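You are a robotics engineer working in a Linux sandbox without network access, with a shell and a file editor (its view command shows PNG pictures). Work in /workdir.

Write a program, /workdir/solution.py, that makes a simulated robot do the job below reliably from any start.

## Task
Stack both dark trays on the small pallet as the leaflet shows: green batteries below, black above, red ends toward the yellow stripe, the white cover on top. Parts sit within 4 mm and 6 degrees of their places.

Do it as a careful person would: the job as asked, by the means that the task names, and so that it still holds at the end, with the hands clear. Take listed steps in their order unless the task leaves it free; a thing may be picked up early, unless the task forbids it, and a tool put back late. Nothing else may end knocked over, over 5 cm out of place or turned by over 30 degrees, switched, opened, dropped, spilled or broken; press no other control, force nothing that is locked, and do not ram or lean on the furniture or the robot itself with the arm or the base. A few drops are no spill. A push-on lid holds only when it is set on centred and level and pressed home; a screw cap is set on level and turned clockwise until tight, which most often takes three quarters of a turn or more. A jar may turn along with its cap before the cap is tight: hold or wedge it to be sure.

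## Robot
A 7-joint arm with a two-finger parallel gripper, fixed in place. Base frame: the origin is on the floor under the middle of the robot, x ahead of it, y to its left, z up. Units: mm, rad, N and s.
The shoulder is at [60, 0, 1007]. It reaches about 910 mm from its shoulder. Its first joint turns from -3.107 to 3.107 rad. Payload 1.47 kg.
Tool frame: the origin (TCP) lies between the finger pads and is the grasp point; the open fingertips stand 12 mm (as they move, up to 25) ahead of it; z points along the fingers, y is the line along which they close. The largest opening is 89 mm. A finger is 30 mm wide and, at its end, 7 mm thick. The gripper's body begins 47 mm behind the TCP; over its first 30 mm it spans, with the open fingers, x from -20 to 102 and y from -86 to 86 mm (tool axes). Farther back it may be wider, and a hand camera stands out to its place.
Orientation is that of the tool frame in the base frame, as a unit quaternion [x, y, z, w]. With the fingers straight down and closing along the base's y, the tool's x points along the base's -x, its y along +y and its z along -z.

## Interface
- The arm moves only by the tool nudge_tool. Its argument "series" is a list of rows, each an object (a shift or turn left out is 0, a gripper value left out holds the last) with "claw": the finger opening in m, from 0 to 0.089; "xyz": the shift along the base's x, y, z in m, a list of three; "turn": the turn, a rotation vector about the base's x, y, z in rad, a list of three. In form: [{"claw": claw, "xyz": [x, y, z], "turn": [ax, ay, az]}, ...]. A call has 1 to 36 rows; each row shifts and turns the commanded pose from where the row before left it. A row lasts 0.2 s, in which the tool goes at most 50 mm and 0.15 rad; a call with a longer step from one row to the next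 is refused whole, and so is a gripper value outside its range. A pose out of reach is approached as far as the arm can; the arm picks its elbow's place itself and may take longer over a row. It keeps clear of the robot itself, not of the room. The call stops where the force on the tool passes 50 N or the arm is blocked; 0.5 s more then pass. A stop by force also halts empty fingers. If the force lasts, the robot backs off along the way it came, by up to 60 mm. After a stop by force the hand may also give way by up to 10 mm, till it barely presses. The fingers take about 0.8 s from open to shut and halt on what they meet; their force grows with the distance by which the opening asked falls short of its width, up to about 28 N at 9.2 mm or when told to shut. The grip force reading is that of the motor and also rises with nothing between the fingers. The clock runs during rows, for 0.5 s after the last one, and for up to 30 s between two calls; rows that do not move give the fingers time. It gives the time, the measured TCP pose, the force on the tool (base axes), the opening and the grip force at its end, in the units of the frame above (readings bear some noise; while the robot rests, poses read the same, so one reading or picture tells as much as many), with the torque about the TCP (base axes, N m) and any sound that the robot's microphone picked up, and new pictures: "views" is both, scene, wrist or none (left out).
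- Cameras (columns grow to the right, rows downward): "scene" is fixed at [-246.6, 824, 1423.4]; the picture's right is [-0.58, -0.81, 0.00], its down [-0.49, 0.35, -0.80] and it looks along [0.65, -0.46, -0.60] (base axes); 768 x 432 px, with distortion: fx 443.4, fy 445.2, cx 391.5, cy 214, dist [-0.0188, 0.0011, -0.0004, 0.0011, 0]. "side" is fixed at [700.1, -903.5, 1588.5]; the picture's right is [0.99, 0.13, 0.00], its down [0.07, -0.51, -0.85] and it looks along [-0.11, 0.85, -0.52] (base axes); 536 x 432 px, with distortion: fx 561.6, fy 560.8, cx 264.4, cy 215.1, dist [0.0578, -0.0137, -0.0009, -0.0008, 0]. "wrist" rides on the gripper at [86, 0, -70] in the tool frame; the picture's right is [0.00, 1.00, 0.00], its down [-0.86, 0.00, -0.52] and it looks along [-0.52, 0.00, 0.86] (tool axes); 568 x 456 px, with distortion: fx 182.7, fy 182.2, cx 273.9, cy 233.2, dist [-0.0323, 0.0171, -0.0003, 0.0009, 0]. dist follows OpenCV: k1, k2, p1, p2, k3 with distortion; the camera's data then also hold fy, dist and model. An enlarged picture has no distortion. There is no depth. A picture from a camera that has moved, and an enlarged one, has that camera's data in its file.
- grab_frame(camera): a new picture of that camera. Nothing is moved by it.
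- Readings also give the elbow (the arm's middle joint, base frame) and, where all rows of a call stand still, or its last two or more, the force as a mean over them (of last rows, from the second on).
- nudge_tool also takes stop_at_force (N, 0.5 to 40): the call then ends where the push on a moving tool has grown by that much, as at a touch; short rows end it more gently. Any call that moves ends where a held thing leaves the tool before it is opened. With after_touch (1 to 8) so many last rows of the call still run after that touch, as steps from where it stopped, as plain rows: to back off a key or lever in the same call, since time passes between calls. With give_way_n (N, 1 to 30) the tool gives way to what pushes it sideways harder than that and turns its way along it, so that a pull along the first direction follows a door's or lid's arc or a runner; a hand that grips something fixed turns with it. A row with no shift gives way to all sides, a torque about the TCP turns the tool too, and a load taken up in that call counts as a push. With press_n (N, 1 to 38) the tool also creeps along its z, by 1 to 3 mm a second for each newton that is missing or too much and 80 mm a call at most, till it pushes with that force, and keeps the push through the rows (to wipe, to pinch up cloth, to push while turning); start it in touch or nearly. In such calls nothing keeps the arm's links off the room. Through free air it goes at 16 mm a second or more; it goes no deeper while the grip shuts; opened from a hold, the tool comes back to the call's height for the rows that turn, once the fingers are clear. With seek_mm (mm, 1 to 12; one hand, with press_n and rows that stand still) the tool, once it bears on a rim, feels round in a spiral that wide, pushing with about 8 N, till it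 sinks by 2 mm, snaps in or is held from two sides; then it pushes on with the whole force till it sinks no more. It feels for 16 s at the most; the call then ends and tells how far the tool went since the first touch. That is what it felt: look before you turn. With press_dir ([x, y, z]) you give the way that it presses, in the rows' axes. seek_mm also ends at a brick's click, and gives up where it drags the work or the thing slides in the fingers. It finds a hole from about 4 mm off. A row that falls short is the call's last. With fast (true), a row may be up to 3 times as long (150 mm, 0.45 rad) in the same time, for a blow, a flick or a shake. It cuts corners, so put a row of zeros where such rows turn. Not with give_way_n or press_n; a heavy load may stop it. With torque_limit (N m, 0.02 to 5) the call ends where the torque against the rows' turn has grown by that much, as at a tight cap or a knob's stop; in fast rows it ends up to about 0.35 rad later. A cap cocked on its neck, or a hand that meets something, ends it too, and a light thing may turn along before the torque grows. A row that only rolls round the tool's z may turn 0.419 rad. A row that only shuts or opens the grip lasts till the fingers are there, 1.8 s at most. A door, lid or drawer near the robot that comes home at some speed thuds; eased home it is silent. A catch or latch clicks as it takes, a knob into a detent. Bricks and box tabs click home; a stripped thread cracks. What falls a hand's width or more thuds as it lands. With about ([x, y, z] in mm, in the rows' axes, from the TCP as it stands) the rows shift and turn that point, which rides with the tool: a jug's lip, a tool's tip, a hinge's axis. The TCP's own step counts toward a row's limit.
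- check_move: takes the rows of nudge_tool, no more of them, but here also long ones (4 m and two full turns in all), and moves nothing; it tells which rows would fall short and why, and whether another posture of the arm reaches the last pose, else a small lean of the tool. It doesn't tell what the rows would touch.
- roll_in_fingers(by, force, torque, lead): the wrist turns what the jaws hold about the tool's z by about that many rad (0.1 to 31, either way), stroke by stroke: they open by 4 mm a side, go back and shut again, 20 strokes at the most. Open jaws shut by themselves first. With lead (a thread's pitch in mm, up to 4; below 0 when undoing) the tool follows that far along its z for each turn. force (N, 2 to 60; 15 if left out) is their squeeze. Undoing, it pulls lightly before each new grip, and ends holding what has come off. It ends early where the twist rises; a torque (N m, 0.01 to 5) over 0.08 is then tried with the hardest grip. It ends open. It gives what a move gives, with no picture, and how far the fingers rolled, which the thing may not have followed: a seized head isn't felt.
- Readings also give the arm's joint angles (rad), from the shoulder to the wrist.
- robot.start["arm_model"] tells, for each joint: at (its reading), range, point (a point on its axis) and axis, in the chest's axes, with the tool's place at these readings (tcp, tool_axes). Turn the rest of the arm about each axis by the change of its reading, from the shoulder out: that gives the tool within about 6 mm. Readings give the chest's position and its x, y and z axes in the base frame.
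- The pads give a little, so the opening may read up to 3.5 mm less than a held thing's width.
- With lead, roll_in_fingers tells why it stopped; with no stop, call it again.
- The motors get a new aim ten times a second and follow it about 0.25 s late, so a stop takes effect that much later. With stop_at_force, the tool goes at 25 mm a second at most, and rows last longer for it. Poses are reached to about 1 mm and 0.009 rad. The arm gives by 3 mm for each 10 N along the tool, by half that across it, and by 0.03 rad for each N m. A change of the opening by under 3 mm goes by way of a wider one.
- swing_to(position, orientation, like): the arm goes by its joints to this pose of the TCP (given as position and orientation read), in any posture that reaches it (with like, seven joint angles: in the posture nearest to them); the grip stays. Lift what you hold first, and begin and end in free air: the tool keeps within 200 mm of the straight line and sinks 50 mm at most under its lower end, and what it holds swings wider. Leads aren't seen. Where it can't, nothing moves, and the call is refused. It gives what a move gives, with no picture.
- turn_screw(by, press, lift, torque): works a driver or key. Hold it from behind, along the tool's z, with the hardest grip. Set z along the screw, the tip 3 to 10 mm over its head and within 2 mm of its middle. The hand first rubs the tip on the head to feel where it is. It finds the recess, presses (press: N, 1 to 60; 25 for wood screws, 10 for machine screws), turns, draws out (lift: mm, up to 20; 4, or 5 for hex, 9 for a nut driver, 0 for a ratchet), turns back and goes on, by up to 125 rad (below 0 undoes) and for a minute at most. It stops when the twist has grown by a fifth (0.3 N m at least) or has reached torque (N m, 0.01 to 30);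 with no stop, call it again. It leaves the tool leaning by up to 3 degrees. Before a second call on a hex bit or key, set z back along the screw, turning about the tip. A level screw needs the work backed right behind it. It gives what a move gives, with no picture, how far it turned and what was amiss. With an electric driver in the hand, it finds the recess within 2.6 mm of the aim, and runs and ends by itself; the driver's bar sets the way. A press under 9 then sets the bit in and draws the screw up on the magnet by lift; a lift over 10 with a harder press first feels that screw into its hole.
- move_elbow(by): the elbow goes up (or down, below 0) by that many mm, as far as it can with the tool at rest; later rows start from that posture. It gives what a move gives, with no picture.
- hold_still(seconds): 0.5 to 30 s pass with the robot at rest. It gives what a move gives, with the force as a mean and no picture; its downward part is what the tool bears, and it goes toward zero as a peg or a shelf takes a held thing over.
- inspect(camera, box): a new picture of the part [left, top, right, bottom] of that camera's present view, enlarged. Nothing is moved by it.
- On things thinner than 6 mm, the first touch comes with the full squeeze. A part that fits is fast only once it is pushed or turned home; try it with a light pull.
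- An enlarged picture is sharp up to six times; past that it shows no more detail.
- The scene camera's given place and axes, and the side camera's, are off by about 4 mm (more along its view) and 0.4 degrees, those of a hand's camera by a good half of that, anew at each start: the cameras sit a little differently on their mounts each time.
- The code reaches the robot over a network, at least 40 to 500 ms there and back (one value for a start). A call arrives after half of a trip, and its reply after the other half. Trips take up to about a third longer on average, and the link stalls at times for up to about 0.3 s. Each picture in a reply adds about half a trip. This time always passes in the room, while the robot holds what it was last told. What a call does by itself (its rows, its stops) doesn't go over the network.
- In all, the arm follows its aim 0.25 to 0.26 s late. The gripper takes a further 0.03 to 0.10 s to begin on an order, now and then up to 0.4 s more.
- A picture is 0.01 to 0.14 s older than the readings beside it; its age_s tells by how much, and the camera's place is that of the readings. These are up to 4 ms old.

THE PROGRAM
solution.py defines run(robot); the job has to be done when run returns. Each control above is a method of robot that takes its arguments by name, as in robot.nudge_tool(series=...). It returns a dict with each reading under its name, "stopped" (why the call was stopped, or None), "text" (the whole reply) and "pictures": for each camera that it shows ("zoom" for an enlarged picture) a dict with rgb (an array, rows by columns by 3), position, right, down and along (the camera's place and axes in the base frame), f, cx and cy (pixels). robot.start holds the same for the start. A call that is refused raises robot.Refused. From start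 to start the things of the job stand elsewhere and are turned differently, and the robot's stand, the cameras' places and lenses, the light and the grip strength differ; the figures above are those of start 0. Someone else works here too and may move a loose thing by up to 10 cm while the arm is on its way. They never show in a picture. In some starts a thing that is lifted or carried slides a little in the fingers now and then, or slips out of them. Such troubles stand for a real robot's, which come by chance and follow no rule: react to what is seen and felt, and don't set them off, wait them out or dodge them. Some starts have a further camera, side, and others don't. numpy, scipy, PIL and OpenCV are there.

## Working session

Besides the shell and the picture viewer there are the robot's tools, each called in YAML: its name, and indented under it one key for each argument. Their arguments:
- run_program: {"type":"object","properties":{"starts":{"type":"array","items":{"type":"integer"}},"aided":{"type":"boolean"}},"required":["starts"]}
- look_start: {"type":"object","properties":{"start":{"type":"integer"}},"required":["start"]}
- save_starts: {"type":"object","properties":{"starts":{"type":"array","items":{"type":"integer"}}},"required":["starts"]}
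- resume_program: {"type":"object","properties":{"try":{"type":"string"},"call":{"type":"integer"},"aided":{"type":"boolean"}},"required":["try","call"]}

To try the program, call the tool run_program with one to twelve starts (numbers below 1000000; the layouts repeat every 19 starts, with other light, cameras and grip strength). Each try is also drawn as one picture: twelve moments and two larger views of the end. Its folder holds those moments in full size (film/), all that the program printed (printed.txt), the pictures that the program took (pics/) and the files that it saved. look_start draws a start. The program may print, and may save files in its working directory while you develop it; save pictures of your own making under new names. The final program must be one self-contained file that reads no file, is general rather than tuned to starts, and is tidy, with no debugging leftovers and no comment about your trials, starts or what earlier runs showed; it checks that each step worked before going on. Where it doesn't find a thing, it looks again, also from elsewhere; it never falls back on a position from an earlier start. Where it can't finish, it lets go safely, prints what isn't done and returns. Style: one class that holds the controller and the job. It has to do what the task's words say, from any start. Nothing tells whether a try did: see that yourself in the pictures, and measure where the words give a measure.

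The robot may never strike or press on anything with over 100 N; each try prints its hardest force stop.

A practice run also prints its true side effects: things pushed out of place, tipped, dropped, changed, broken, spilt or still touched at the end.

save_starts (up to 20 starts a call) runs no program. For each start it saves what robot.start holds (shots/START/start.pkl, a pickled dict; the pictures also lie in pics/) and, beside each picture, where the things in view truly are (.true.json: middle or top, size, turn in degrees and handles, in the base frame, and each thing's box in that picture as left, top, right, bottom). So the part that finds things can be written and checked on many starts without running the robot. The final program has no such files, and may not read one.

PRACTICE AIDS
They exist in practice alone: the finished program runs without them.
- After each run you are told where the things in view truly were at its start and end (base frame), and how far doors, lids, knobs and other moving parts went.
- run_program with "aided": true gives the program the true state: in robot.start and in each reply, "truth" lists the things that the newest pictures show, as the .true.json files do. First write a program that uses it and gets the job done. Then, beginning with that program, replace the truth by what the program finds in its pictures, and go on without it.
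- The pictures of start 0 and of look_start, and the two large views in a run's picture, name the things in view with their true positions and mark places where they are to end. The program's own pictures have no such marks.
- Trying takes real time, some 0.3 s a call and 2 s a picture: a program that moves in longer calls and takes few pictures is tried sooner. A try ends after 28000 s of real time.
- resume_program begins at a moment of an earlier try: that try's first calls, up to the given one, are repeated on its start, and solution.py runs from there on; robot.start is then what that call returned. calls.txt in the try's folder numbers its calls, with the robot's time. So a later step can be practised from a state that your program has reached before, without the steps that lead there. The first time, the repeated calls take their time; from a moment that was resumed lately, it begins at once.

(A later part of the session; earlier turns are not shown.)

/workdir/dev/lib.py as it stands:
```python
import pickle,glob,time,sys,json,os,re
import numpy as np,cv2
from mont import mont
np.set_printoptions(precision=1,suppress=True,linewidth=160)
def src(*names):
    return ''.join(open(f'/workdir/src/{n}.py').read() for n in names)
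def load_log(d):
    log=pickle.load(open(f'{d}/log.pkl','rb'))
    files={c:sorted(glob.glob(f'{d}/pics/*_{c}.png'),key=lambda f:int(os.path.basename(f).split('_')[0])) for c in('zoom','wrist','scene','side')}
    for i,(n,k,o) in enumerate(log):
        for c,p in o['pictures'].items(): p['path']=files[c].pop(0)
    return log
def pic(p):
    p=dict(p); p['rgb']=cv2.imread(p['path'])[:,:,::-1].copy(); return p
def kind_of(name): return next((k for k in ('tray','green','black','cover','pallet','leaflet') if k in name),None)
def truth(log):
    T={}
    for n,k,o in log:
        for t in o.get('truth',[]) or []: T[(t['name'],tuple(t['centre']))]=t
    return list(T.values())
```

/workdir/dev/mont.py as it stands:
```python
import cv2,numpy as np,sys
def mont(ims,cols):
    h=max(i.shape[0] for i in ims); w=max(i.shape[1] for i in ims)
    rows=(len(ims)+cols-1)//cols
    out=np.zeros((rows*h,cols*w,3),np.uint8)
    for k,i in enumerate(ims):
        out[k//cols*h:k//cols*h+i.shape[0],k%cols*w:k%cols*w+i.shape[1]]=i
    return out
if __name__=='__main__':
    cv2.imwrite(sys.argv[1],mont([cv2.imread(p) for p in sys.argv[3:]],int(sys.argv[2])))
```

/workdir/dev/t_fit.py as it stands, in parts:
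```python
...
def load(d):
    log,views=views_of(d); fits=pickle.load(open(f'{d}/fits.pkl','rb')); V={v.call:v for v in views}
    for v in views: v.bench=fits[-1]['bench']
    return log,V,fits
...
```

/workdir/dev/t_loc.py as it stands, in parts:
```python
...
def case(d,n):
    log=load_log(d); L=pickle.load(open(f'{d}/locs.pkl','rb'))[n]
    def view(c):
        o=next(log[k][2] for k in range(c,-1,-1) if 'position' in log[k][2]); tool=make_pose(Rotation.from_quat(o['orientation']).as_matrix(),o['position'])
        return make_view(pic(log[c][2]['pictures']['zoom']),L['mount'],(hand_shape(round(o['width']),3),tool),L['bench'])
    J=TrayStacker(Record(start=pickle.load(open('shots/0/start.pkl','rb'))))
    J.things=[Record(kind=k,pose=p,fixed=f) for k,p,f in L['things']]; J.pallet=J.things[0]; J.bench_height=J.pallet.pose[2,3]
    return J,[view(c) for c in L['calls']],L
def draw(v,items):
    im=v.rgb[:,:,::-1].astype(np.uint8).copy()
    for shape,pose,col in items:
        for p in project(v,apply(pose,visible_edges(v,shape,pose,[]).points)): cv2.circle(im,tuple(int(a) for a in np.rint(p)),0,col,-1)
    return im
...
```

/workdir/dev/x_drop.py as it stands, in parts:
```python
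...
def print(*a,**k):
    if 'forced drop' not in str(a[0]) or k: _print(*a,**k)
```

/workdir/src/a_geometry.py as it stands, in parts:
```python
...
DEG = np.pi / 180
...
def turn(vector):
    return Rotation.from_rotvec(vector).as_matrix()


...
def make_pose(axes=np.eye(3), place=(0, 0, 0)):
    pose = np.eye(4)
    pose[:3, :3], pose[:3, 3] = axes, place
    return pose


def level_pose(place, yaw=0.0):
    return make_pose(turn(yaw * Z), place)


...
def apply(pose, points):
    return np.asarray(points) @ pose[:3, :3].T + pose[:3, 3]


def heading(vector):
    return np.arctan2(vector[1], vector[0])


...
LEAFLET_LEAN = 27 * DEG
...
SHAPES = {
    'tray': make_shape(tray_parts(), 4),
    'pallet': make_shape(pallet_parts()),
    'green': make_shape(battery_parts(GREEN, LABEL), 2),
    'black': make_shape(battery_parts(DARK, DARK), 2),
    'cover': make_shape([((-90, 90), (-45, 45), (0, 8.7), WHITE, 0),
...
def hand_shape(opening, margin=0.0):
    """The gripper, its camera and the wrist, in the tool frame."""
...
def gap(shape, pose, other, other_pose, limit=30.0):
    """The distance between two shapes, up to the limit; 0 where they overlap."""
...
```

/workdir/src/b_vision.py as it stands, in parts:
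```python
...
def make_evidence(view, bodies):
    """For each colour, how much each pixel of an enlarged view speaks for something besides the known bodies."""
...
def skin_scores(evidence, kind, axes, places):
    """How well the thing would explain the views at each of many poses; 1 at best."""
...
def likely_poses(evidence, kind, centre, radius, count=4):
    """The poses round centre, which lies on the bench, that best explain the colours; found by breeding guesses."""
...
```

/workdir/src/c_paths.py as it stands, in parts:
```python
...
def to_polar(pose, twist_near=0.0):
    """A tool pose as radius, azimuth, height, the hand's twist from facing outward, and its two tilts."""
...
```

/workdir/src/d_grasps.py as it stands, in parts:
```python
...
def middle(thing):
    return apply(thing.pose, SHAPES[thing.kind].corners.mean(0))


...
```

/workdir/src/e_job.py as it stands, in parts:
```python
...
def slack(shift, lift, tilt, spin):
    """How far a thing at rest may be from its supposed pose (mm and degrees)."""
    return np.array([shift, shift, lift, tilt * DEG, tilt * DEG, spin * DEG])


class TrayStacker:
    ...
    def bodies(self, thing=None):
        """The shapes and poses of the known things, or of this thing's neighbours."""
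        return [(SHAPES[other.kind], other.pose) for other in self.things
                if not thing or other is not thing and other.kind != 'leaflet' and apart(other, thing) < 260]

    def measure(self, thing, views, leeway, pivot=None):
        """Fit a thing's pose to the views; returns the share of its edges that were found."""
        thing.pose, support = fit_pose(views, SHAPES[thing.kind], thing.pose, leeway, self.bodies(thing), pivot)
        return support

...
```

View /workdir/v/m.png

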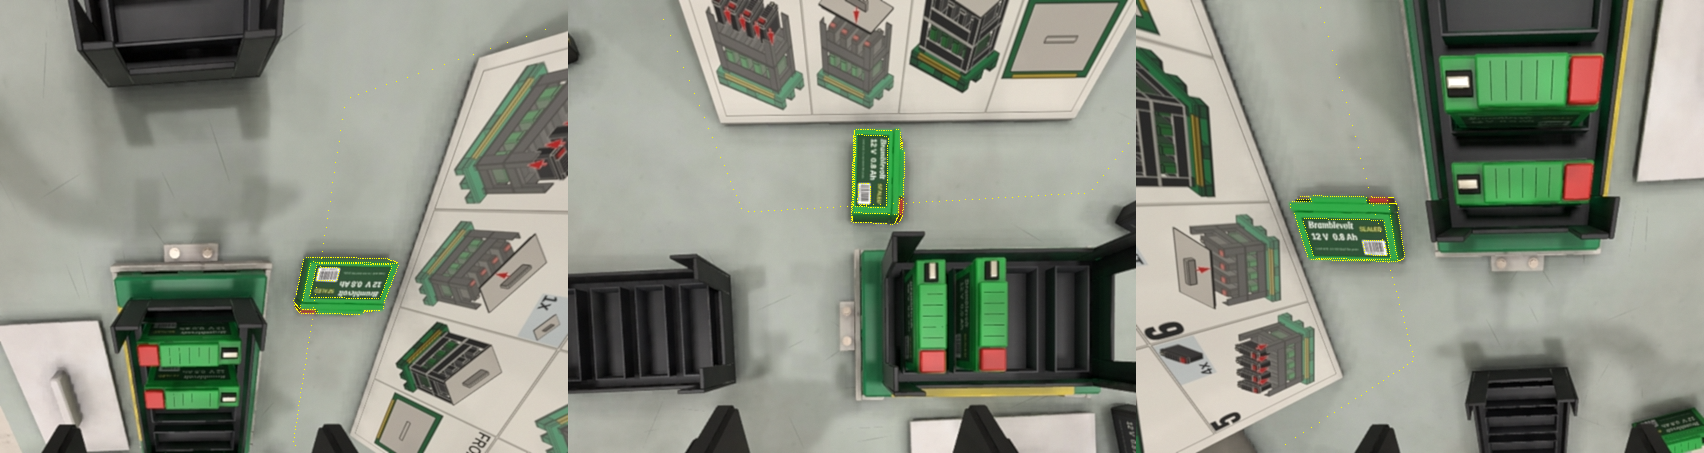

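```bash
cd /workdir && cat > dev/t_leaf.py <<'EOF'
from lib import *
exec(src('a_geometry','b_vision','c_paths','d_grasps','e_job'))
for d in sorted(glob.glob('runs/013_*')+glob.glob('runs/01[01]_*')):
    log=pickle.load(open(f'{d}/log.pkl','rb')); T=[t for t in truth(log) if kind_of(t['name'])=='leaflet']
    l=[x for x in open(f'{d}/trace.txt') if ' leaflet [' in x][:1]
    pal=pickle.load(open(f'{d}/cal.pkl','rb'))[0]
    s=''
    if T:
        t=T[0]; p=level_pose([*t['centre'][:2],740],t['yaw']*DEG)@make_pose(turn(-LEAFLET_LEAN*X),[0,-96,0]); s=f"true {p[:3,3]} {t['yaw']} size {t['size']} rel {apply(inv(pal),p[:3,3])} {t['yaw']-heading(pal[:3,0])/DEG:.0f}"
    print(d[5:],l[0].strip()[:70] if l else None,s)
EOF
python3 dev/t_leaf.py
```

```text
010_start0 [15 37s] leaflet ['[755.9 479.8 738.6] yaw -49.3 up [34.4 29.6 89.1]'] 
010_start1 [15 34s] leaflet ['[616.3 451.2 739.3] yaw -40.0 up [29.2 34.8 89.1]'] 
010_start13 [15 36s] leaflet ['[653.8 437.9 738.2] yaw -41.3 up [30.  34.1 89.1]'] 
010_start17 [15 36s] leaflet ['[686.1 -40.5 738.2] yaw -84.0 up [45.2  4.7 89.1]'] 
010_start3 [15 36s] leaflet ['[706.5 555.5 738.6] yaw -42.7 up [30.8 33.4 89.1]'] 
010_start4 [15 35s] leaflet ['[815.9 432.6 737.9] yaw -48.7 up [34.1 30.  89.1]'] 
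010_start7 [15 39s] leaflet ['[793.6 441.9 737.2] yaw -42.0 up [30.4 33.7 89.1]'] 
010_start9 [15 37s] leaflet ['[657.2 481.1 738. ] yaw -45.3 up [32.3 31.9 89.1]'] 
011_start0 [15 35s] leaflet ['[754.6 479.5 740.2] yaw -49.3 up [34.4 29.6 89.1]'] 
011_start13 [15 34s] leaflet ['[653.9 438.1 740.2] yaw -41.3 up [30.  34.1 89.1]'] 
011_start2 [15 33s] leaflet ['[748.9 519.5 739.9] yaw -57.3 up [38.2 24.5 89.1]'] 
011_start3 [15 34s] leaflet ['[704.1 554.8 740.2] yaw -43.1 up [31.  33.1 89.1]'] 
011_start4 [15 33s] leaflet ['[817.5 433.5 739. ] yaw -48.7 up [34.1 30.  89.1]'] 
011_start9 [15 35s] leaflet ['[657.3 482.8 739.5] yaw -45.3 up [32.3 31.9 89.1]'] 
013_start20 [15 34s] leaflet ['[617.2 449.3 740.3] yaw -40.0 up [29.2 34.8 89.1]'] true [613.3 449.5 740. ] -40.0 size [420.0, 193.0, 265.0] rel [-85.1 176.8  -0.3] 5
013_start21 [15 32s] leaflet ['[747.4 519.  740.4] yaw -56.9 up [38.  24.8 89.1]'] true [747.4 516.3 740. ] -56.0 size [420.0, 193.0, 265.0] rel [ 64.1 169.   -0.4] -11
013_start22 [15 32s] leaflet ['[703.1 554.9 740.5] yaw -43.2 up [31.1 33.1 89.1]'] true [702.5 553.8 740. ] -43.0 size [420.0, 193.0, 265.0] rel [105.6 214.   -0.5] 2
013_start25 [15 35s] leaflet ['[723.9 -88.3 740. ] yaw -87.6 up [45.4  1.9 89.1]'] true [723.1 -88.4 740. ] -88.0 size [420.0, 193.0, 265.0] rel [-61.1 148.3  -0. ] 2
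013_start27 [15 38s] leaflet ['[639.2 511.7 740.1] yaw -33.3 up [24.9 37.9 89.1]'] true [634.7 510.5 740. ] -33.0 size [420.0, 193.0, 265.0] rel [-62.9 184.8  -0.1] 12
013_start30 [15 32s] leaflet ['[729.4 463.4 740.3] yaw -42.3 up [30.6 33.6 89.1]'] true [728.8 461.7 740. ] -42.0 size [420.0, 193.0, 265.0] rel [ 89.3 217.9  -0.3] 3
013_start31 [15 33s] leaflet ['[573.4 532.7 740.4] yaw -47.3 up [33.4 30.8 89.1]'] true [570.7 532.8 740. ] -48.0 size [420.0, 193.0, 265.0] rel [-23.3 205.8  -0.4] -3
013_start34 [15 32s] leaflet ['[818.  -61.1 740.3] yaw -92.7 up [45.3 -2.1 89.1]'] true [816.1 -61.6 740. ] -92.0 size [420.0, 193.0, 265.0] rel [ 11.9 191.7  -0.3] -2
```

```bash
cd /workdir && cat > dev/t_moved.py <<'EOF'
from lib import *
exec(src('a_geometry'))
for d in sorted(glob.glob('runs/013_*')+glob.glob('runs/008_*')):
    log=pickle.load(open(f'{d}/log.pkl','rb')); last=None; s=''
    for i,(n,k,o) in enumerate(log):
        for t in o.get('truth',[]) or []:
            if kind_of(t['name'])=='leaflet' and (last is None or norm(np.array(t['centre'])-last)>2):
                last=np.array(t['centre']); s+=f" | {i} {o.get('clock',0):.0f}s {last} {t['yaw']}"
    print(d[5:],s)
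EOF
python3 dev/t_moved.py; sed -n '/^\[2[0-3][0-9] /p' runs/013_start25/trace.txt | cut -c1-170 | tail -22
```

```text
008_start20  | 0 0s [675. 523. 873.] -40.0
008_start21  | 2 7s [827. 570. 873.] -56.0
008_start22  | 2 6s [768. 624. 873.] -43.0
008_start23  | 2 6s [884. 496. 873.] -48.0
008_start25  | 0 0s [819. -85. 873.] -88.0
008_start27  | 2 7s [687. 591. 873.] -33.0
008_start28  | 2 6s [722. 550. 873.] -45.0
008_start30  | 2 6s [793. 533. 873.] -42.0
008_start31  | 2 5s [642. 597. 873.] -48.0
008_start34  | 2 6s [912. -65. 873.] -92.0
008_start35  | 2 5s [616. 695. 873.] -46.0
008_start36  | 1 4s [780. -29. 873.] -84.0
013_start20  | 0 0s [675. 523. 873.] -40.0
013_start21  | 2 7s [827. 570. 873.] -56.0
013_start22  | 2 6s [768. 624. 873.] -43.0
013_start25  | 0 0s [819. -85. 873.] -88.0 | 222 508s [914. -66. 873.] -90.0
013_start27  | 2 7s [687. 591. 873.] -33.0
013_start30  | 2 6s [793. 533. 873.] -42.0
013_start31  | 2 6s [642. 597. 873.] -48.0
013_start34  | 2 6s [912. -65. 873.] -92.0
[204 466s] plan none 1
[212 479s] plan none 1
[212 479s] plan green [ 363.1 -462.7  787.3] cost 2.0 w 25.0 open 39.0 tip [ 0.  0. 29.] z [-100.    0.    0.] twists -4 -6 (0.7s)
[212 479s] aside 1 [565.9  60.6 788. ] yaw 180.0 up [100.  -0.   0.]
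[216 490s] measure#52 green sup 0.91 [ 362.6 -462.2  787.3] yaw 32.3 up [ 47.4 -88.1   0. ] d [-0.5  0.5 -0. ] r [ 0.   0.  -0.6] 
[218 494s] settled d [-0.3  0.   0.2] r [-0.1 -0.2 -0. ]
[220 499s] shut 24.8 21.8 F [-0.9, -0.5, -0.4]
[223 510s] ## DROP green row 32/42  [632.4  -9.8 942.1]
[223 510s] !! travel forced drop | w 39.1 F [0.4, 0.5, 0.3] | 
[225 513s] forget green [603.6  -6.  917.2]
[229 519s] search [632.2  -9.8 917.2]
[239 540s] measure#53 green sup 0.34 [740.4 -11.7 773.5] yaw -2.2 up [ -4.4 -99.9   0.7] d [-4.6  2.  -8.8] r [-0.8 -4.9  4.3] 
[239 540s] measure#54 green sup 0.34 [739.3 -11.4 774.4] yaw -1.8 up [  -3.2 -100.     0.1] d [-1.2  0.3  0.9] r [0.4 1.6 0.7] 
[239 540s] measure#55 green sup 0.36 [740.  -11.3 773.2] yaw -1.5 up [  -2.5 -100.    -0.2] d [-6.   3.4 -6.9] r [ 0.1 -4.5  7.1] 
[239 540s] measure#56 green sup 0.34 [739.9 -10.4 771.3] yaw 0.2 up [  2.5 -99.9  -2.6] d [-0.1  1.  -1.9] r [ 1.4 -1.6  2.8] 
[239 540s] measure#57 green sup 0.79 [747.3 -11.5 753.6] yaw -2.3 up [ -4.  -99.9  -3.5] d [ -1.1   1.7 -13.2] r [ 1.4 15.5  2.7] 
[239 540s] measure#58 green sup 0.80 [747.  -11.4 753.3] yaw -2.1 up [ -3.7 -99.9  -3.2] d [-0.2  0.  -0.3] r [-0.2  0.4  0.2] 
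[239 540s] measure#59 green sup 0.71 [747.9 -11.8 754.5] yaw -2.7 up [ -4.6 -99.8  -4.1] d [  0.4   1.4 -14.9] r [ 0.7 15.   2.9] 
[239 540s] measure#60 green sup 0.79 [747.  -11.4 753.3] yaw -2.1 up [ -3.8 -99.9  -3.2] d [-0.8  0.4 -1.2] r [-0.4  1.6  0.6] 
[239 540s] locate [632.2  -9.8 740. ] missing ['green'] -> ('green', '[747.  -11.4 753.3] yaw -2.1 up [ -3.7 -99.9  -3.2]') (11.8s)
[239 540s] recovered
[239 540s] plan none 1
```

```bash
cd /workdir && cat > dev/t_m2.py <<'EOF'
from lib import *
exec(src('a_geometry'))
log=pickle.load(open('runs/013_start25/log.pkl','rb'))
for i,(n,k,o) in enumerate(log):
    if 196<=i<=226:
        L=[t['centre'] for t in o.get('truth',[]) or [] if kind_of(t['name'])=='leaflet']
        print(i,n,o.get('clock'),o.get('position'),o.get('wrist_force'),L)
EOF
python3 dev/t_m2.py
```

```text
196 nudge_tool 453.5 [359.0, -499.7, 792.5] [-1.1, 0.0, -2.5] []
197 nudge_tool 454.7 [358.8, -497.7, 793.7] [0.2, -0.3, -3.1] []
198 nudge_tool 455.9 [358.8, -497.8, 793.9] [-0.5, 0.1, 0.0] []
199 nudge_tool 458.1 [358.4, -496.8, 842.6] [0.4, -0.4, -0.6] []
200 nudge_tool 462.0 [435.4, -530.3, 912.3] [-0.8, -0.4, -0.2] []
201 nudge_tool 463.3 [435.5, -530.1, 912.2] [-0.3, -0.3, 0.3] []
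202 inspect None None None []
203 nudge_tool 466.0 [367.4, -417.2, 912.0] [-0.3, 0.6, 0.6] []
204 inspect None None None []
205 nudge_tool 470.2 [391.9, -426.7, 1079.0] [1.3, -0.2, -0.2] []
206 grab_frame None None None []
207 nudge_tool 473.3 [526.6, -269.4, 1080.9] [0.5, 0.0, -0.8] [[819.0, -85.0, 873.0]]
208 grab_frame None None None [[819.0, -85.0, 873.0]]
209 nudge_tool 476.4 [593.3, -76.7, 1081.1] [-0.2, 0.4, 0.7] [[819.0, -85.0, 873.0]]
210 grab_frame None None None [[819.0, -85.0, 873.0]]
211 nudge_tool 479.4 [585.2, 127.2, 1077.9] [-0.5, 0.3, 0.7] [[819.0, -85.0, 873.0]]
212 grab_frame None None None [[819.0, -85.0, 873.0]]
213 nudge_tool 487.5 [376.3, -488.7, 861.9] [0.2, 0.9, 1.0] []
214 nudge_tool 489.1 [376.4, -488.5, 862.0] [0.2, -0.7, 0.4] []
215 nudge_tool 490.3 [377.7, -488.1, 862.0] [-0.1, -0.1, 0.7] []
216 inspect None None None []
217 nudge_tool 492.4 [377.1, -486.5, 848.5] [0.1, 0.4, -1.4] []
218 nudge_tool 493.6 [376.3, -487.6, 848.5] [-0.5, -0.2, 0.1] []
219 nudge_tool 497.2 [376.0, -486.1, 811.6] [-0.4, -0.3, -0.3] []
220 nudge_tool 498.6 [376.0, -486.2, 811.9] [-0.9, -0.5, -0.4] []
221 nudge_tool 500.2 [375.5, -487.2, 832.0] [0.4, -0.3, -3.5] []
222 nudge_tool 508.5 [632.3, -9.6, 942.2] [0.2, 0.5, -0.6] [[914.0, -66.0, 873.0]]
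223 nudge_tool 509.5 [632.4, -9.8, 942.1] [0.4, 0.5, 0.3] [[914.0, -66.0, 873.0]]
224 nudge_tool 510.7 [632.4, -9.8, 942.1] [-0.3, 0.3, 0.4] [[914.0, -66.0, 873.0]]
225 nudge_tool 512.9 [632.9, -10.4, 992.4] [-0.3, 0.2, 0.2] [[914.0, -66.0, 873.0]]
226 nudge_tool 514.2 [631.8, -11.3, 1029.5] [0.2, -0.3, 0.1] [[914.0, -66.0, 873.0]]
```

```bash
cd /workdir && cat > dev/t_m2.py <<'EOF'
from lib import *
exec(src('a_geometry','b_vision','c_paths'))
log=pickle.load(open('runs/013_start25/log.pkl','rb'))
leaf=level_pose([819,-85,740],-88*DEG)@make_pose(turn(-LEAFLET_LEAN*X),[0,-96,0])
for c in (213,222):
    o=log[c-1][2] if 'position' in log[c-1][2] else log[c-2][2]; T=make_pose(Rotation.from_quat(o['orientation']).as_matrix(),o['position'])
    for j,r in enumerate(log[c][1]['series']):
        T=make_pose(turn(r['turn'])@T[:3,:3],T[:3,3]+1000*np.array(r['xyz']))
        if j%3==0: print(c,j,T[:3,3],T[:3,2]*100,round(gap(hand_shape(25),T,SHAPES['leaflet'],leaf,200)))
EOF
python3 dev/t_m2.py; ls runs/013_start25/film; cat runs/013_start25/printed.txt | tail -8
```

```text
213 0 [ 593.    99.2 1068.5] [   0.1   -0.5 -100. ] 200
213 3 [ 607.5   12.8 1040.4] [   0.    -0.5 -100. ] 200
213 6 [ 607.9  -75.7 1012.3] [  -0.    -0.4 -100. ] 191
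213 9 [ 593.9 -163.9  984.2] [  -0.1   -0.4 -100. ] 194
213 12 [ 565.7 -249.6  956. ] [  -0.1   -0.3 -100. ] 200
213 15 [ 523.7 -330.4  927.9] [  -0.2   -0.3 -100. ] 200
213 18 [ 468.7 -404.2  899.8] [  -0.3   -0.3 -100. ] 200
213 21 [ 402.  -468.8  871.7] [  -0.3   -0.2 -100. ] 200
213 24 [ 377.4 -487.9  862.3] [  -0.4   -0.2 -100. ] 200
222 0 [ 375.5 -487.2  850.4] [  -0.4    0.5 -100. ] 200
222 3 [ 375.5 -487.2  887.1] [  -0.4    0.5 -100. ] 200
222 6 [ 440.5 -465.2  887.1] [  -0.4    0.4 -100. ] 200
222 9 [ 502.5 -432.9  887.1] [  -0.4    0.3 -100. ] 200
222 12 [ 558.3 -389.5  887.1] [  -0.4    0.2 -100. ] 200
222 15 [ 604.5 -335.8  887.1] [  -0.3    0.2 -100. ] 151
222 18 [ 622.9 -305.4  939.2] [  -0.3    0.1 -100. ] 139
222 21 [ 646.  -251.   957.8] [  -0.3    0.1 -100. ] 112
222 24 [ 658.6 -193.3  934.7] [  -0.2    0.  -100. ] 85
222 27 [ 661.3 -157.9  946. ] [  -0.2    0.  -100. ] 87
222 30 [655.3 -87.5 957.2] [  -0.1    0.  -100. ] 92
222 33 [636.1 -20.2 958.1] [  -0.1   -0.  -100. ] 107
00_0s.png
01_23s.png
02_70s.png
03_111s.png
04_143s.png
05_195s.png
06_262s.png
07_328s.png
08_421s.png
09_524s.png
10_702s.png
11_870s.png
Stopped: a green battery could not be found or put in its place.
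Not stacked: a tray, the cover, a green battery, a black battery, a black battery, a black battery, a black battery.
```

```bash
cd /workdir && cat > dev/t_j.py <<'EOF'
from lib import *
exec(src('a_geometry','b_vision','c_paths'))
np.set_printoptions(precision=2)
d,a,b=sys.argv[1],int(sys.argv[2]),int(sys.argv[3])
log=pickle.load(open(f'runs/{d}/log.pkl','rb'))
for i,(n,k,o) in enumerate(log):
    if a<=i<=b and 'position' in o:
        T=make_pose(Rotation.from_quat(o['orientation']).as_matrix(),o['position']); p=to_polar(T)
        print(i,n[:5],len(k.get('series',[])),f'r{p[0]:.0f} az{p[1]/DEG:.0f} z{p[2]:.0f} tw{p[3]/DEG:.0f} t{p[4]/DEG:.0f},{p[5]/DEG:.0f}',np.array(o['joint angles']))
EOF
python3 dev/t_j.py 013_start27 278 323 | awk 'NR%2==0 || NR>24'; echo; python3 dev/t_j.py 013_start30 378 476 | awk 'NR%3==0'
```

```text
280 nudge 1 r457 az64 z956 tw-51 t-1,38 [ 1.79 -0.2  -0.44  2.39 -0.95  0.88  1.75]
283 nudge 4 r457 az64 z806 tw-51 t-1,38 [ 1.71  0.19 -0.43  2.44 -1.25  0.52  2.18]
285 nudge 2 r458 az64 z805 tw-51 t-1,38 [ 1.7   0.2  -0.43  2.44 -1.24  0.52  2.17]
287 nudge 1 r459 az64 z768 tw-51 t-1,39 [ 1.75  0.34 -0.48  2.4  -1.33  0.45  2.33]
289 nudge 36 r534 az83 z870 tw75 t-0,-40 [ 1.83  0.58 -0.17  1.62 -0.53  1.35 -0.85]
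291 nudge 11 r547 az86 z814 tw94 t0,-52 [ 1.93  0.65 -0.15  1.76 -0.87  1.19 -0.81]
294 nudge 2 r547 az86 z808 tw94 t-1,-52 [ 1.93  0.66 -0.15  1.77 -0.88  1.17 -0.78]
296 nudge 6 r546 az86 z789 tw94 t-1,-52 [ 1.94  0.7  -0.17  1.76 -0.87  1.14 -0.77]
298 nudge 2 r547 az86 z791 tw94 t-0,-52 [ 1.94  0.7  -0.16  1.75 -0.87  1.15 -0.78]
300 nudge 7 r548 az86 z840 tw94 t-0,-52 [ 1.94  0.6  -0.15  1.76 -0.86  1.22 -0.84]
302 nudge 1 r490 az79 z912 tw101 t-0,0 [ 1.44  0.12 -0.05  2.06  0.01  0.95 -1.77]
306 nudge 22 r507 az83 z865 tw5 t0,45 [ 1.51  0.13  0.01  2.28  2.61  0.06 -2.63]
307 nudge 1 r507 az83 z865 tw5 t0,45 [ 1.51  0.13  0.01  2.28  2.61  0.06 -2.63]
308 nudge 2 r508 az83 z865 tw6 t0,45 [ 1.5   0.14  0.01  2.27  2.6   0.06 -2.62]
310 nudge 4 r508 az84 z852 tw5 t0,45 [ 1.66  0.17 -0.15  2.28  2.69  0.1  -2.7 ]
311 nudge 2 r508 az84 z852 tw5 t-0,45 [ 1.65  0.17 -0.14  2.27  2.67  0.09 -2.68]
312 nudge 14 r510 az83 z814 tw6 t0,45 [ 1.78  0.27 -0.29  2.29  2.7   0.21 -2.69]
313 nudge 1 r510 az83 z814 tw6 t0,45 [ 1.78  0.27 -0.29  2.29  2.7   0.21 -2.69]
314 nudge 4 r507 az83 z834 tw6 t0,45 [ 1.77  0.21 -0.27  2.29  2.65  0.15 -2.65]
315 nudge 24 r467 az67 z926 tw-41 t-21,11 [ 1.42  0.69 -0.08  1.28  2.81 -1.35 -2.13]
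316 nudge 1 r467 az67 z926 tw-41 t-21,11 [ 1.42  0.69 -0.08  1.28  2.81 -1.35 -2.13]
317 nudge 7 r478 az68 z972 tw-43 t-21,11 [ 1.4   0.73 -0.05  1.08  2.8  -1.51 -2.17]
318 nudge 4 r475 az68 z1031 tw-43 t-20,11 [ 1.56  0.78 -0.47  0.87  3.07 -1.66 -2.39]
319 nudge 36 r475 az68 z1031 tw-43 t-20,11 [ 1.56  0.78 -0.47  0.87  3.07 -1.66 -2.39]
320 nudge 36 r475 az68 z1030 tw-44 t-20,12 [ 1.56  0.77 -0.47  0.89  3.07 -1.65 -2.37]
321 nudge 2 r474 az68 z1030 tw-44 t-20,12 [ 1.56  0.77 -0.47  0.89  3.07 -1.65 -2.37]
322 nudge 1 r474 az68 z1030 tw-44 t-20,12 [ 1.56  0.77 -0.47  0.89  3.07 -1.65 -2.37]
323 nudge 7 r474 az68 z1032 tw-44 t-20,12 [ 1.56  0.77 -0.47  0.88  3.07 -1.66 -2.37]

380 nudge 6 r465 az61 z1030 tw-94 t-0,0 [ 2.41 -0.18 -1.26  1.91 -0.18  1.29  1.78]
383 nudge 1 r450 az61 z1081 tw0 t0,0 [ 1.05 -0.1   0.01  1.83  0.    1.41 -0.  ]
388 nudge 8 r338 az61 z934 tw0 t0,30 [ 1.07 -0.8  -0.02  3.   -0.02  0.41  0.01]
394 nudge 36 r375 az66 z987 tw89 t-0,-0 [ 1.48 -0.35 -0.28  2.32 -0.11  1.16 -1.45]
399 nudge 8 r297 az71 z946 tw-0 t0,30 [ 1.29 -1.1  -0.08  3.08 -0.11  0.64  0.07]
405 nudge 36 r560 az60 z974 tw93 t0,-0 [ 1.12  0.3  -0.09  1.63  0.03  1.21 -1.64]
411 nudge 8 r594 az51 z975 tw12 t0,0 [ 1.24  0.46 -0.46  1.45  0.21  1.28 -0.34]
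417 nudge 20 r379 az55 z979 tw-18 t-0,-0 [ 1.42 -0.34 -0.41  2.32 -0.15  1.15  0.45]
423 nudge 20 r336 az41 z978 tw-95 t0,0 [ 1.07 -0.49 -0.3   2.45 -0.16  1.17  1.81]
428 nudge 4 r457 az64 z854 tw98 t-0,8 [ 1.63  0.16 -0.58  2.22  0.3   0.84 -1.97]
432 nudge 4 r458 az64 z829 tw97 t0,8 [ 1.61  0.22 -0.55  2.23  0.36  0.78 -2.01]
435 nudge 4 r458 az64 z812 tw97 t0,8 [ 1.57  0.26 -0.51  2.24  0.39  0.74 -2.04]
439 nudge 3 r585 az37 z863 tw8 t0,7 [ 1.26  0.52 -0.72  1.83  0.49  0.83 -0.46]
442 nudge 2 r585 az37 z845 tw8 t-0,7 [ 1.25  0.55 -0.69  1.83  0.5   0.8  -0.47]
445 nudge 7 r586 az37 z897 tw8 t0,7 [ 1.27  0.47 -0.73  1.8   0.42  0.9  -0.41]
449 nudge 7 r568 az30 z946 tw15 t-0,0 [ 1.17  0.45 -0.78  1.65  0.34  1.18 -0.48]
455 nudge 9 r540 az31 z1082 tw90 t0,0 [ 1.11  0.28 -0.69  1.43  0.18  1.5  -1.69]
461 nudge 20 r570 az52 z1018 tw-12 t-0,-0 [ 1.49  0.41 -0.75  1.47  0.28  1.37  0.04]
467 nudge 20 r534 az42 z1020 tw-93 t-0,0 [ 1.81  0.59 -1.42  1.62  0.59  1.45  1.22]
472 nudge 20 r377 az55 z978 tw-19 t0,-0 [ 2.85  0.7  -2.12  2.29  0.6   1.32 -0.2 ]
```

```bash
cd /workdir && cat > dev/t_locs.py <<'EOF'
import sys; A=sys.argv[1:]; sys.argv=sys.argv[:1]
from t_loc import *
def lost(d,L):
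    log=pickle.load(open(f'{d}/log.pkl','rb')); T={}
    for c in range(L['calls'][0]-1,L['calls'][-1]+1):
        for t in log[c][2].get('truth',[]) or []: T[(t['name'],tuple(t['centre']))]=t
    known=[Record(kind=k,pose=p) for k,p,f in L['things']]
    return [t for t in T.values() if kind_of(t['name']) in L['missing'] and not any(o.kind==kind_of(t['name']) and norm(middle(o)-t['centre'])<14 for o in known)]
if __name__=='__main__':
  for d in sorted(glob.glob('runs/'+A[0]+'*')):
    for n,L in enumerate(pickle.load(open(f'{d}/locs.pkl','rb'))):
        T=lost(d,L); f=Record(kind=L['found'][0],pose=L['found'][1]) if L['found'] else None
        err=min([norm(middle(f)-t['centre']) for t in T],default=999) if f else None
        if err is None or err>4: print(d[5:],n,L['missing'],'ERR %.0f'%err if f else 'none',[(t['centre'],t['size'],round(norm((t['centre']-L['centre'])[:2]))) for t in T])
EOF
python3 dev/t_locs.py 013; python3 - <<'EOF'
import pickle,glob,numpy as np
for d in sorted(glob.glob('/workdir/runs/01[13]_*')):
    J=np.array([o['joint angles'] for n,k,o in pickle.load(open(d+'/log.pkl','rb'))[6:] if 'joint angles' in o])
    print(d[-11:],len(J),'J3',J[:,2].min().round(2),J[:,2].max().round(2),'J5',J[:,4].min().round(2),J[:,4].max().round(2),'J6min',J[:,5].min().round(2),'J7',abs(J[:,6]).max().round(2))
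EOF
```

```text
013_start20 5 ['tray'] none [([631.0, 252.0, 893.0], [220.0, 130.0, 81.0], 1)]
013_start20 6 ['tray'] none [([631.0, 252.0, 893.0], [220.0, 130.0, 81.0], 83)]
013_start21 0 ['tray'] none [([799.0, 231.0, 780.0], [220.0, 130.0, 81.0], 24)]
013_start21 2 ['tray'] none [([869.0, 204.0, 780.0], [220.0, 130.0, 81.0], 76)]
013_start27 3 ['green'] none [([259.0, 412.0, 752.0], [96.0, 25.0, 58.0], 177)]
013_start30 0 ['tray'] none [([477.0, 477.0, 820.0], [220.0, 130.0, 81.0], 92)]
013_start30 1 ['tray'] ERR 18 [([477.0, 477.0, 820.0], [220.0, 130.0, 81.0], 112)]
013_start30 4 ['green'] none [([524.0, 616.0, 769.0], [96.0, 25.0, 58.0], 196)]
013_start30 5 ['green'] none [([524.0, 616.0, 769.0], [96.0, 25.0, 58.0], 245)]
013_start30 8 ['green'] none [([206.0, 613.0, 788.0], [96.0, 25.0, 58.0], 85)]
013_start30 9 ['green'] none [([206.0, 613.0, 788.0], [96.0, 25.0, 58.0], 103)]
013_start30 10 ['green'] none [([206.0, 613.0, 788.0], [96.0, 25.0, 58.0], 181)]
013_start30 11 ['green'] none [([206.0, 613.0, 788.0], [96.0, 25.0, 58.0], 154)]
013_start30 13 ['green'] none [([206.0, 613.0, 788.0], [96.0, 25.0, 58.0], 221)]
013_start30 14 ['green'] none [([206.0, 613.0, 788.0], [96.0, 25.0, 58.0], 214)]
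013_start30 15 ['green'] none [([206.0, 613.0, 788.0], [96.0, 25.0, 58.0], 154)]
013_start30 16 ['green'] none [([206.0, 613.0, 788.0], [96.0, 25.0, 58.0], 417)]
013_start30 17 ['green'] none [([206.0, 613.0, 788.0], [96.0, 25.0, 58.0], 390)]
013_start30 18 ['green'] none [([206.0, 613.0, 788.0], [96.0, 25.0, 58.0], 390)]
/011_start0 259 J3 -0.65 0.64 J5 -0.39 0.38 J6min 0.15 J7 2.83
011_start13 240 J3 -0.69 0.31 J5 -0.34 0.42 J6min 0.14 J7 2.62
/011_start2 233 J3 -0.53 0.44 J5 -0.8 0.29 J6min 0.18 J7 2.96
/011_start3 267 J3 -0.62 0.81 J5 -0.45 0.17 J6min 0.14 J7 3.02
/011_start4 296 J3 -0.76 0.45 J5 -0.37 0.58 J6min 0.18 J7 2.72
/011_start9 282 J3 -1.11 0.4 J5 -0.36 0.68 J6min 0.13 J7 1.63
013_start20 510 J3 -1.13 0.57 J5 -1.63 2.46 J6min -0.7 J7 2.92
013_start21 624 J3 -2.01 0.61 J5 -1.15 1.66 J6min -0.4 J7 3.08
013_start22 738 J3 -1.28 1.0 J5 -1.31 2.68 J6min -0.32 J7 2.95
013_start25 235 J3 -0.81 0.28 J5 -0.8 1.12 J6min 0.13 J7 2.84
013_start27 273 J3 -0.99 0.76 J5 -1.33 3.07 J6min -1.66 J7 3.02
013_start30 338 J3 -2.4 0.35 J5 -0.61 0.93 J6min 0.14 J7 2.13
013_start31 485 J3 -1.69 0.88 J5 -1.58 2.84 J6min 0.14 J7 3.0
013_start34 457 J3 -2.31 0.65 J5 -1.74 2.99 J6min -0.19 J7 3.08
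```

```bash
cd /workdir && cat > dev/t_l2.py <<'EOF'
import sys; B=sys.argv[1:]; sys.argv=sys.argv[:1]
from t_locs import *
ims=[]
for a in B:
    d,n=a.split(':'); d='runs/'+d; J,views,L=case(d,int(n)); ev=[make_evidence(v,J.bodies()) for v in views]; T=lost(d,L)[0]; kind=kind_of(T['name']); items=[]
    c=likely_poses(ev,kind,L['centre'],190)
    if kind in('tray','cover'): c.append(level_pose(np.array(T['centre'])-SHAPES[kind].corners.mean(0),T['yaw']*DEG))
    for pose in c:
        t=Record(kind=kind,pose=pose,fixed=False); s0=skin_scores(ev,kind,pose[None,:3,:3],pose[None,:3,3])[0]; m0=middle(t)
        for size in (6,3): sup=J.measure(t,views,slack(size,size,size,size),make_pose(place=middle(t)))
        s1=skin_scores(ev,kind,t.pose[None,:3,:3],t.pose[None,:3,3])[0]
        print(a,kind,f'{s0:.2f}->{s1:.2f} sup {sup:.2f} off',m0-T['centre'],middle(t)-T['centre'],'x',(t.pose[:3,0]*100).round(),'z',(t.pose[:3,2]*100).round()); items.append((sup+s1,t))
    best=[(SHAPES[t.kind],t.pose,(0,255,255)) for _,t in sorted(items,key=lambda i:-i[0])[:1]]
    for v in views[::2]:
        p=f'v/f_{len(ims)}.png'; cv2.imwrite(p,cv2.resize(draw(v,best),None,fx=.8,fy=.8,interpolation=cv2.INTER_AREA)); ims.append(p)
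os.system('python3 dev/mont.py v/m.png 3 '+' '.join(ims))
EOF
python3 dev/t_l2.py 013_start20:5 013_start21:0 013_start30:0 013_start27:3
```

```text
013_start20:5 tray 0.82->0.77 sup 0.21 off [ 60.3  16.2 -64.2] [ 62.7  14.5 -61.9] x [ 27. -96.   8.] z [96. 27. -1.]
013_start20:5 tray 0.81->0.77 sup 0.20 off [ 56.9  19.  -64. ] [ 62.9  13.  -60.3] x [ 25. -96.  10.] z [97. 25.  0.]
013_start20:5 tray 0.81->0.78 sup 0.24 off [ 60.1  21.5 -65.7] [ 56.4  18.2 -58.7] x [ 31. -95.  -1.] z [95. 31. -6.]
013_start20:5 tray 0.80->0.77 sup 0.23 off [ 56.1  21.9 -62.5] [ 62.7  14.5 -64.7] x [ 30. -95.   4.] z [95. 29. -4.]
013_start20:5 tray 0.56->0.56 sup 0.71 off [0. 0. 0.] [ 0.8 -0.7 -0. ] x [-31.  95.  -2.] z [ -2.   1. 100.]
013_start21:0 tray 0.79->0.78 sup 0.23 off [10.2  8.1 27.2] [ 7.2  8.3 23.1] x [ 68. -73.  -1.] z [34. 30. 89.]
013_start21:0 tray 0.78->0.77 sup 0.27 off [11.3  4.9 22.5] [ 5.9  6.7 18.7] x [ 67. -74.  -4.] z [31. 24. 92.]
013_start21:0 tray 0.79->0.78 sup 0.23 off [12.   3.4 29.1] [ 7.8  6.8 21.9] x [ 65. -76.  -3.] z [37. 29. 88.]
013_start21:0 tray 0.77->0.75 sup 0.29 off [10.   4.3 26. ] [ 7.5  8.3 32.9] x [ 68. -73.  -1.] z [39. 35. 85.]
013_start21:0 tray 0.74->0.75 sup 0.85 off [0. 0. 0.] [-0.7  1.   0.4] x [ 67. -74.  -0.] z [ -0.  -0. 100.]
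013_start30:0 tray 0.78->0.72 sup 0.20 off [ 8.  19.9 -5.9] [ 0.8 25.7 -6.8] x [ 27. -96.   9.] z [33. 18. 93.]
013_start30:0 tray 0.77->0.69 sup 0.23 off [10.1 21.3 -8.7] [-0.2 23.6 -0.3] x [ 25. -97.   6.] z [20. 12. 97.]
013_start30:0 tray 0.77->0.66 sup 0.23 off [ 8.9 17.1 -2.8] [ 3.8 10.2  5. ] x [ 26. -95.  16.] z [27. 23. 94.]
013_start30:0 tray 0.78->0.70 sup 0.23 off [ 8.2 18.9 -3.1] [ 5.   9.3 -2.8] x [ 31. -92.  24.] z [26. 32. 91.]
013_start30:0 tray 0.61->0.61 sup 0.69 off [0. 0. 0.] [-0.4  0.3  0.1] x [-26.  96.  -3.] z [  0.   3. 100.]
013_start27:3 green 0.28->0.20 sup 0.29 off [13.8  3.8 41.9] [20.2  3.4 29.3] x [ 71.  -8. -70.] z [-32.  85. -43.]
013_start27:3 green 0.26->0.13 sup 0.22 off [14.1  4.6 43.2] [ 7.1  1.5 42.6] x [ 59. -31. -74.] z [-36.  72. -59.]
013_start27:3 green 0.20->0.11 sup 0.27 off [ 8.1 -0.2 37.8] [10.2 -5.1 34.6] x [ 21.   7. -97.] z [-59.  80.  -8.]
013_start27:3 green 0.19->0.09 sup 0.28 off [ 9.5  0.8 39.7] [11.6 -6.3 38. ] x [ 12.   8. -99.] z [-63.  78.  -2.]
```

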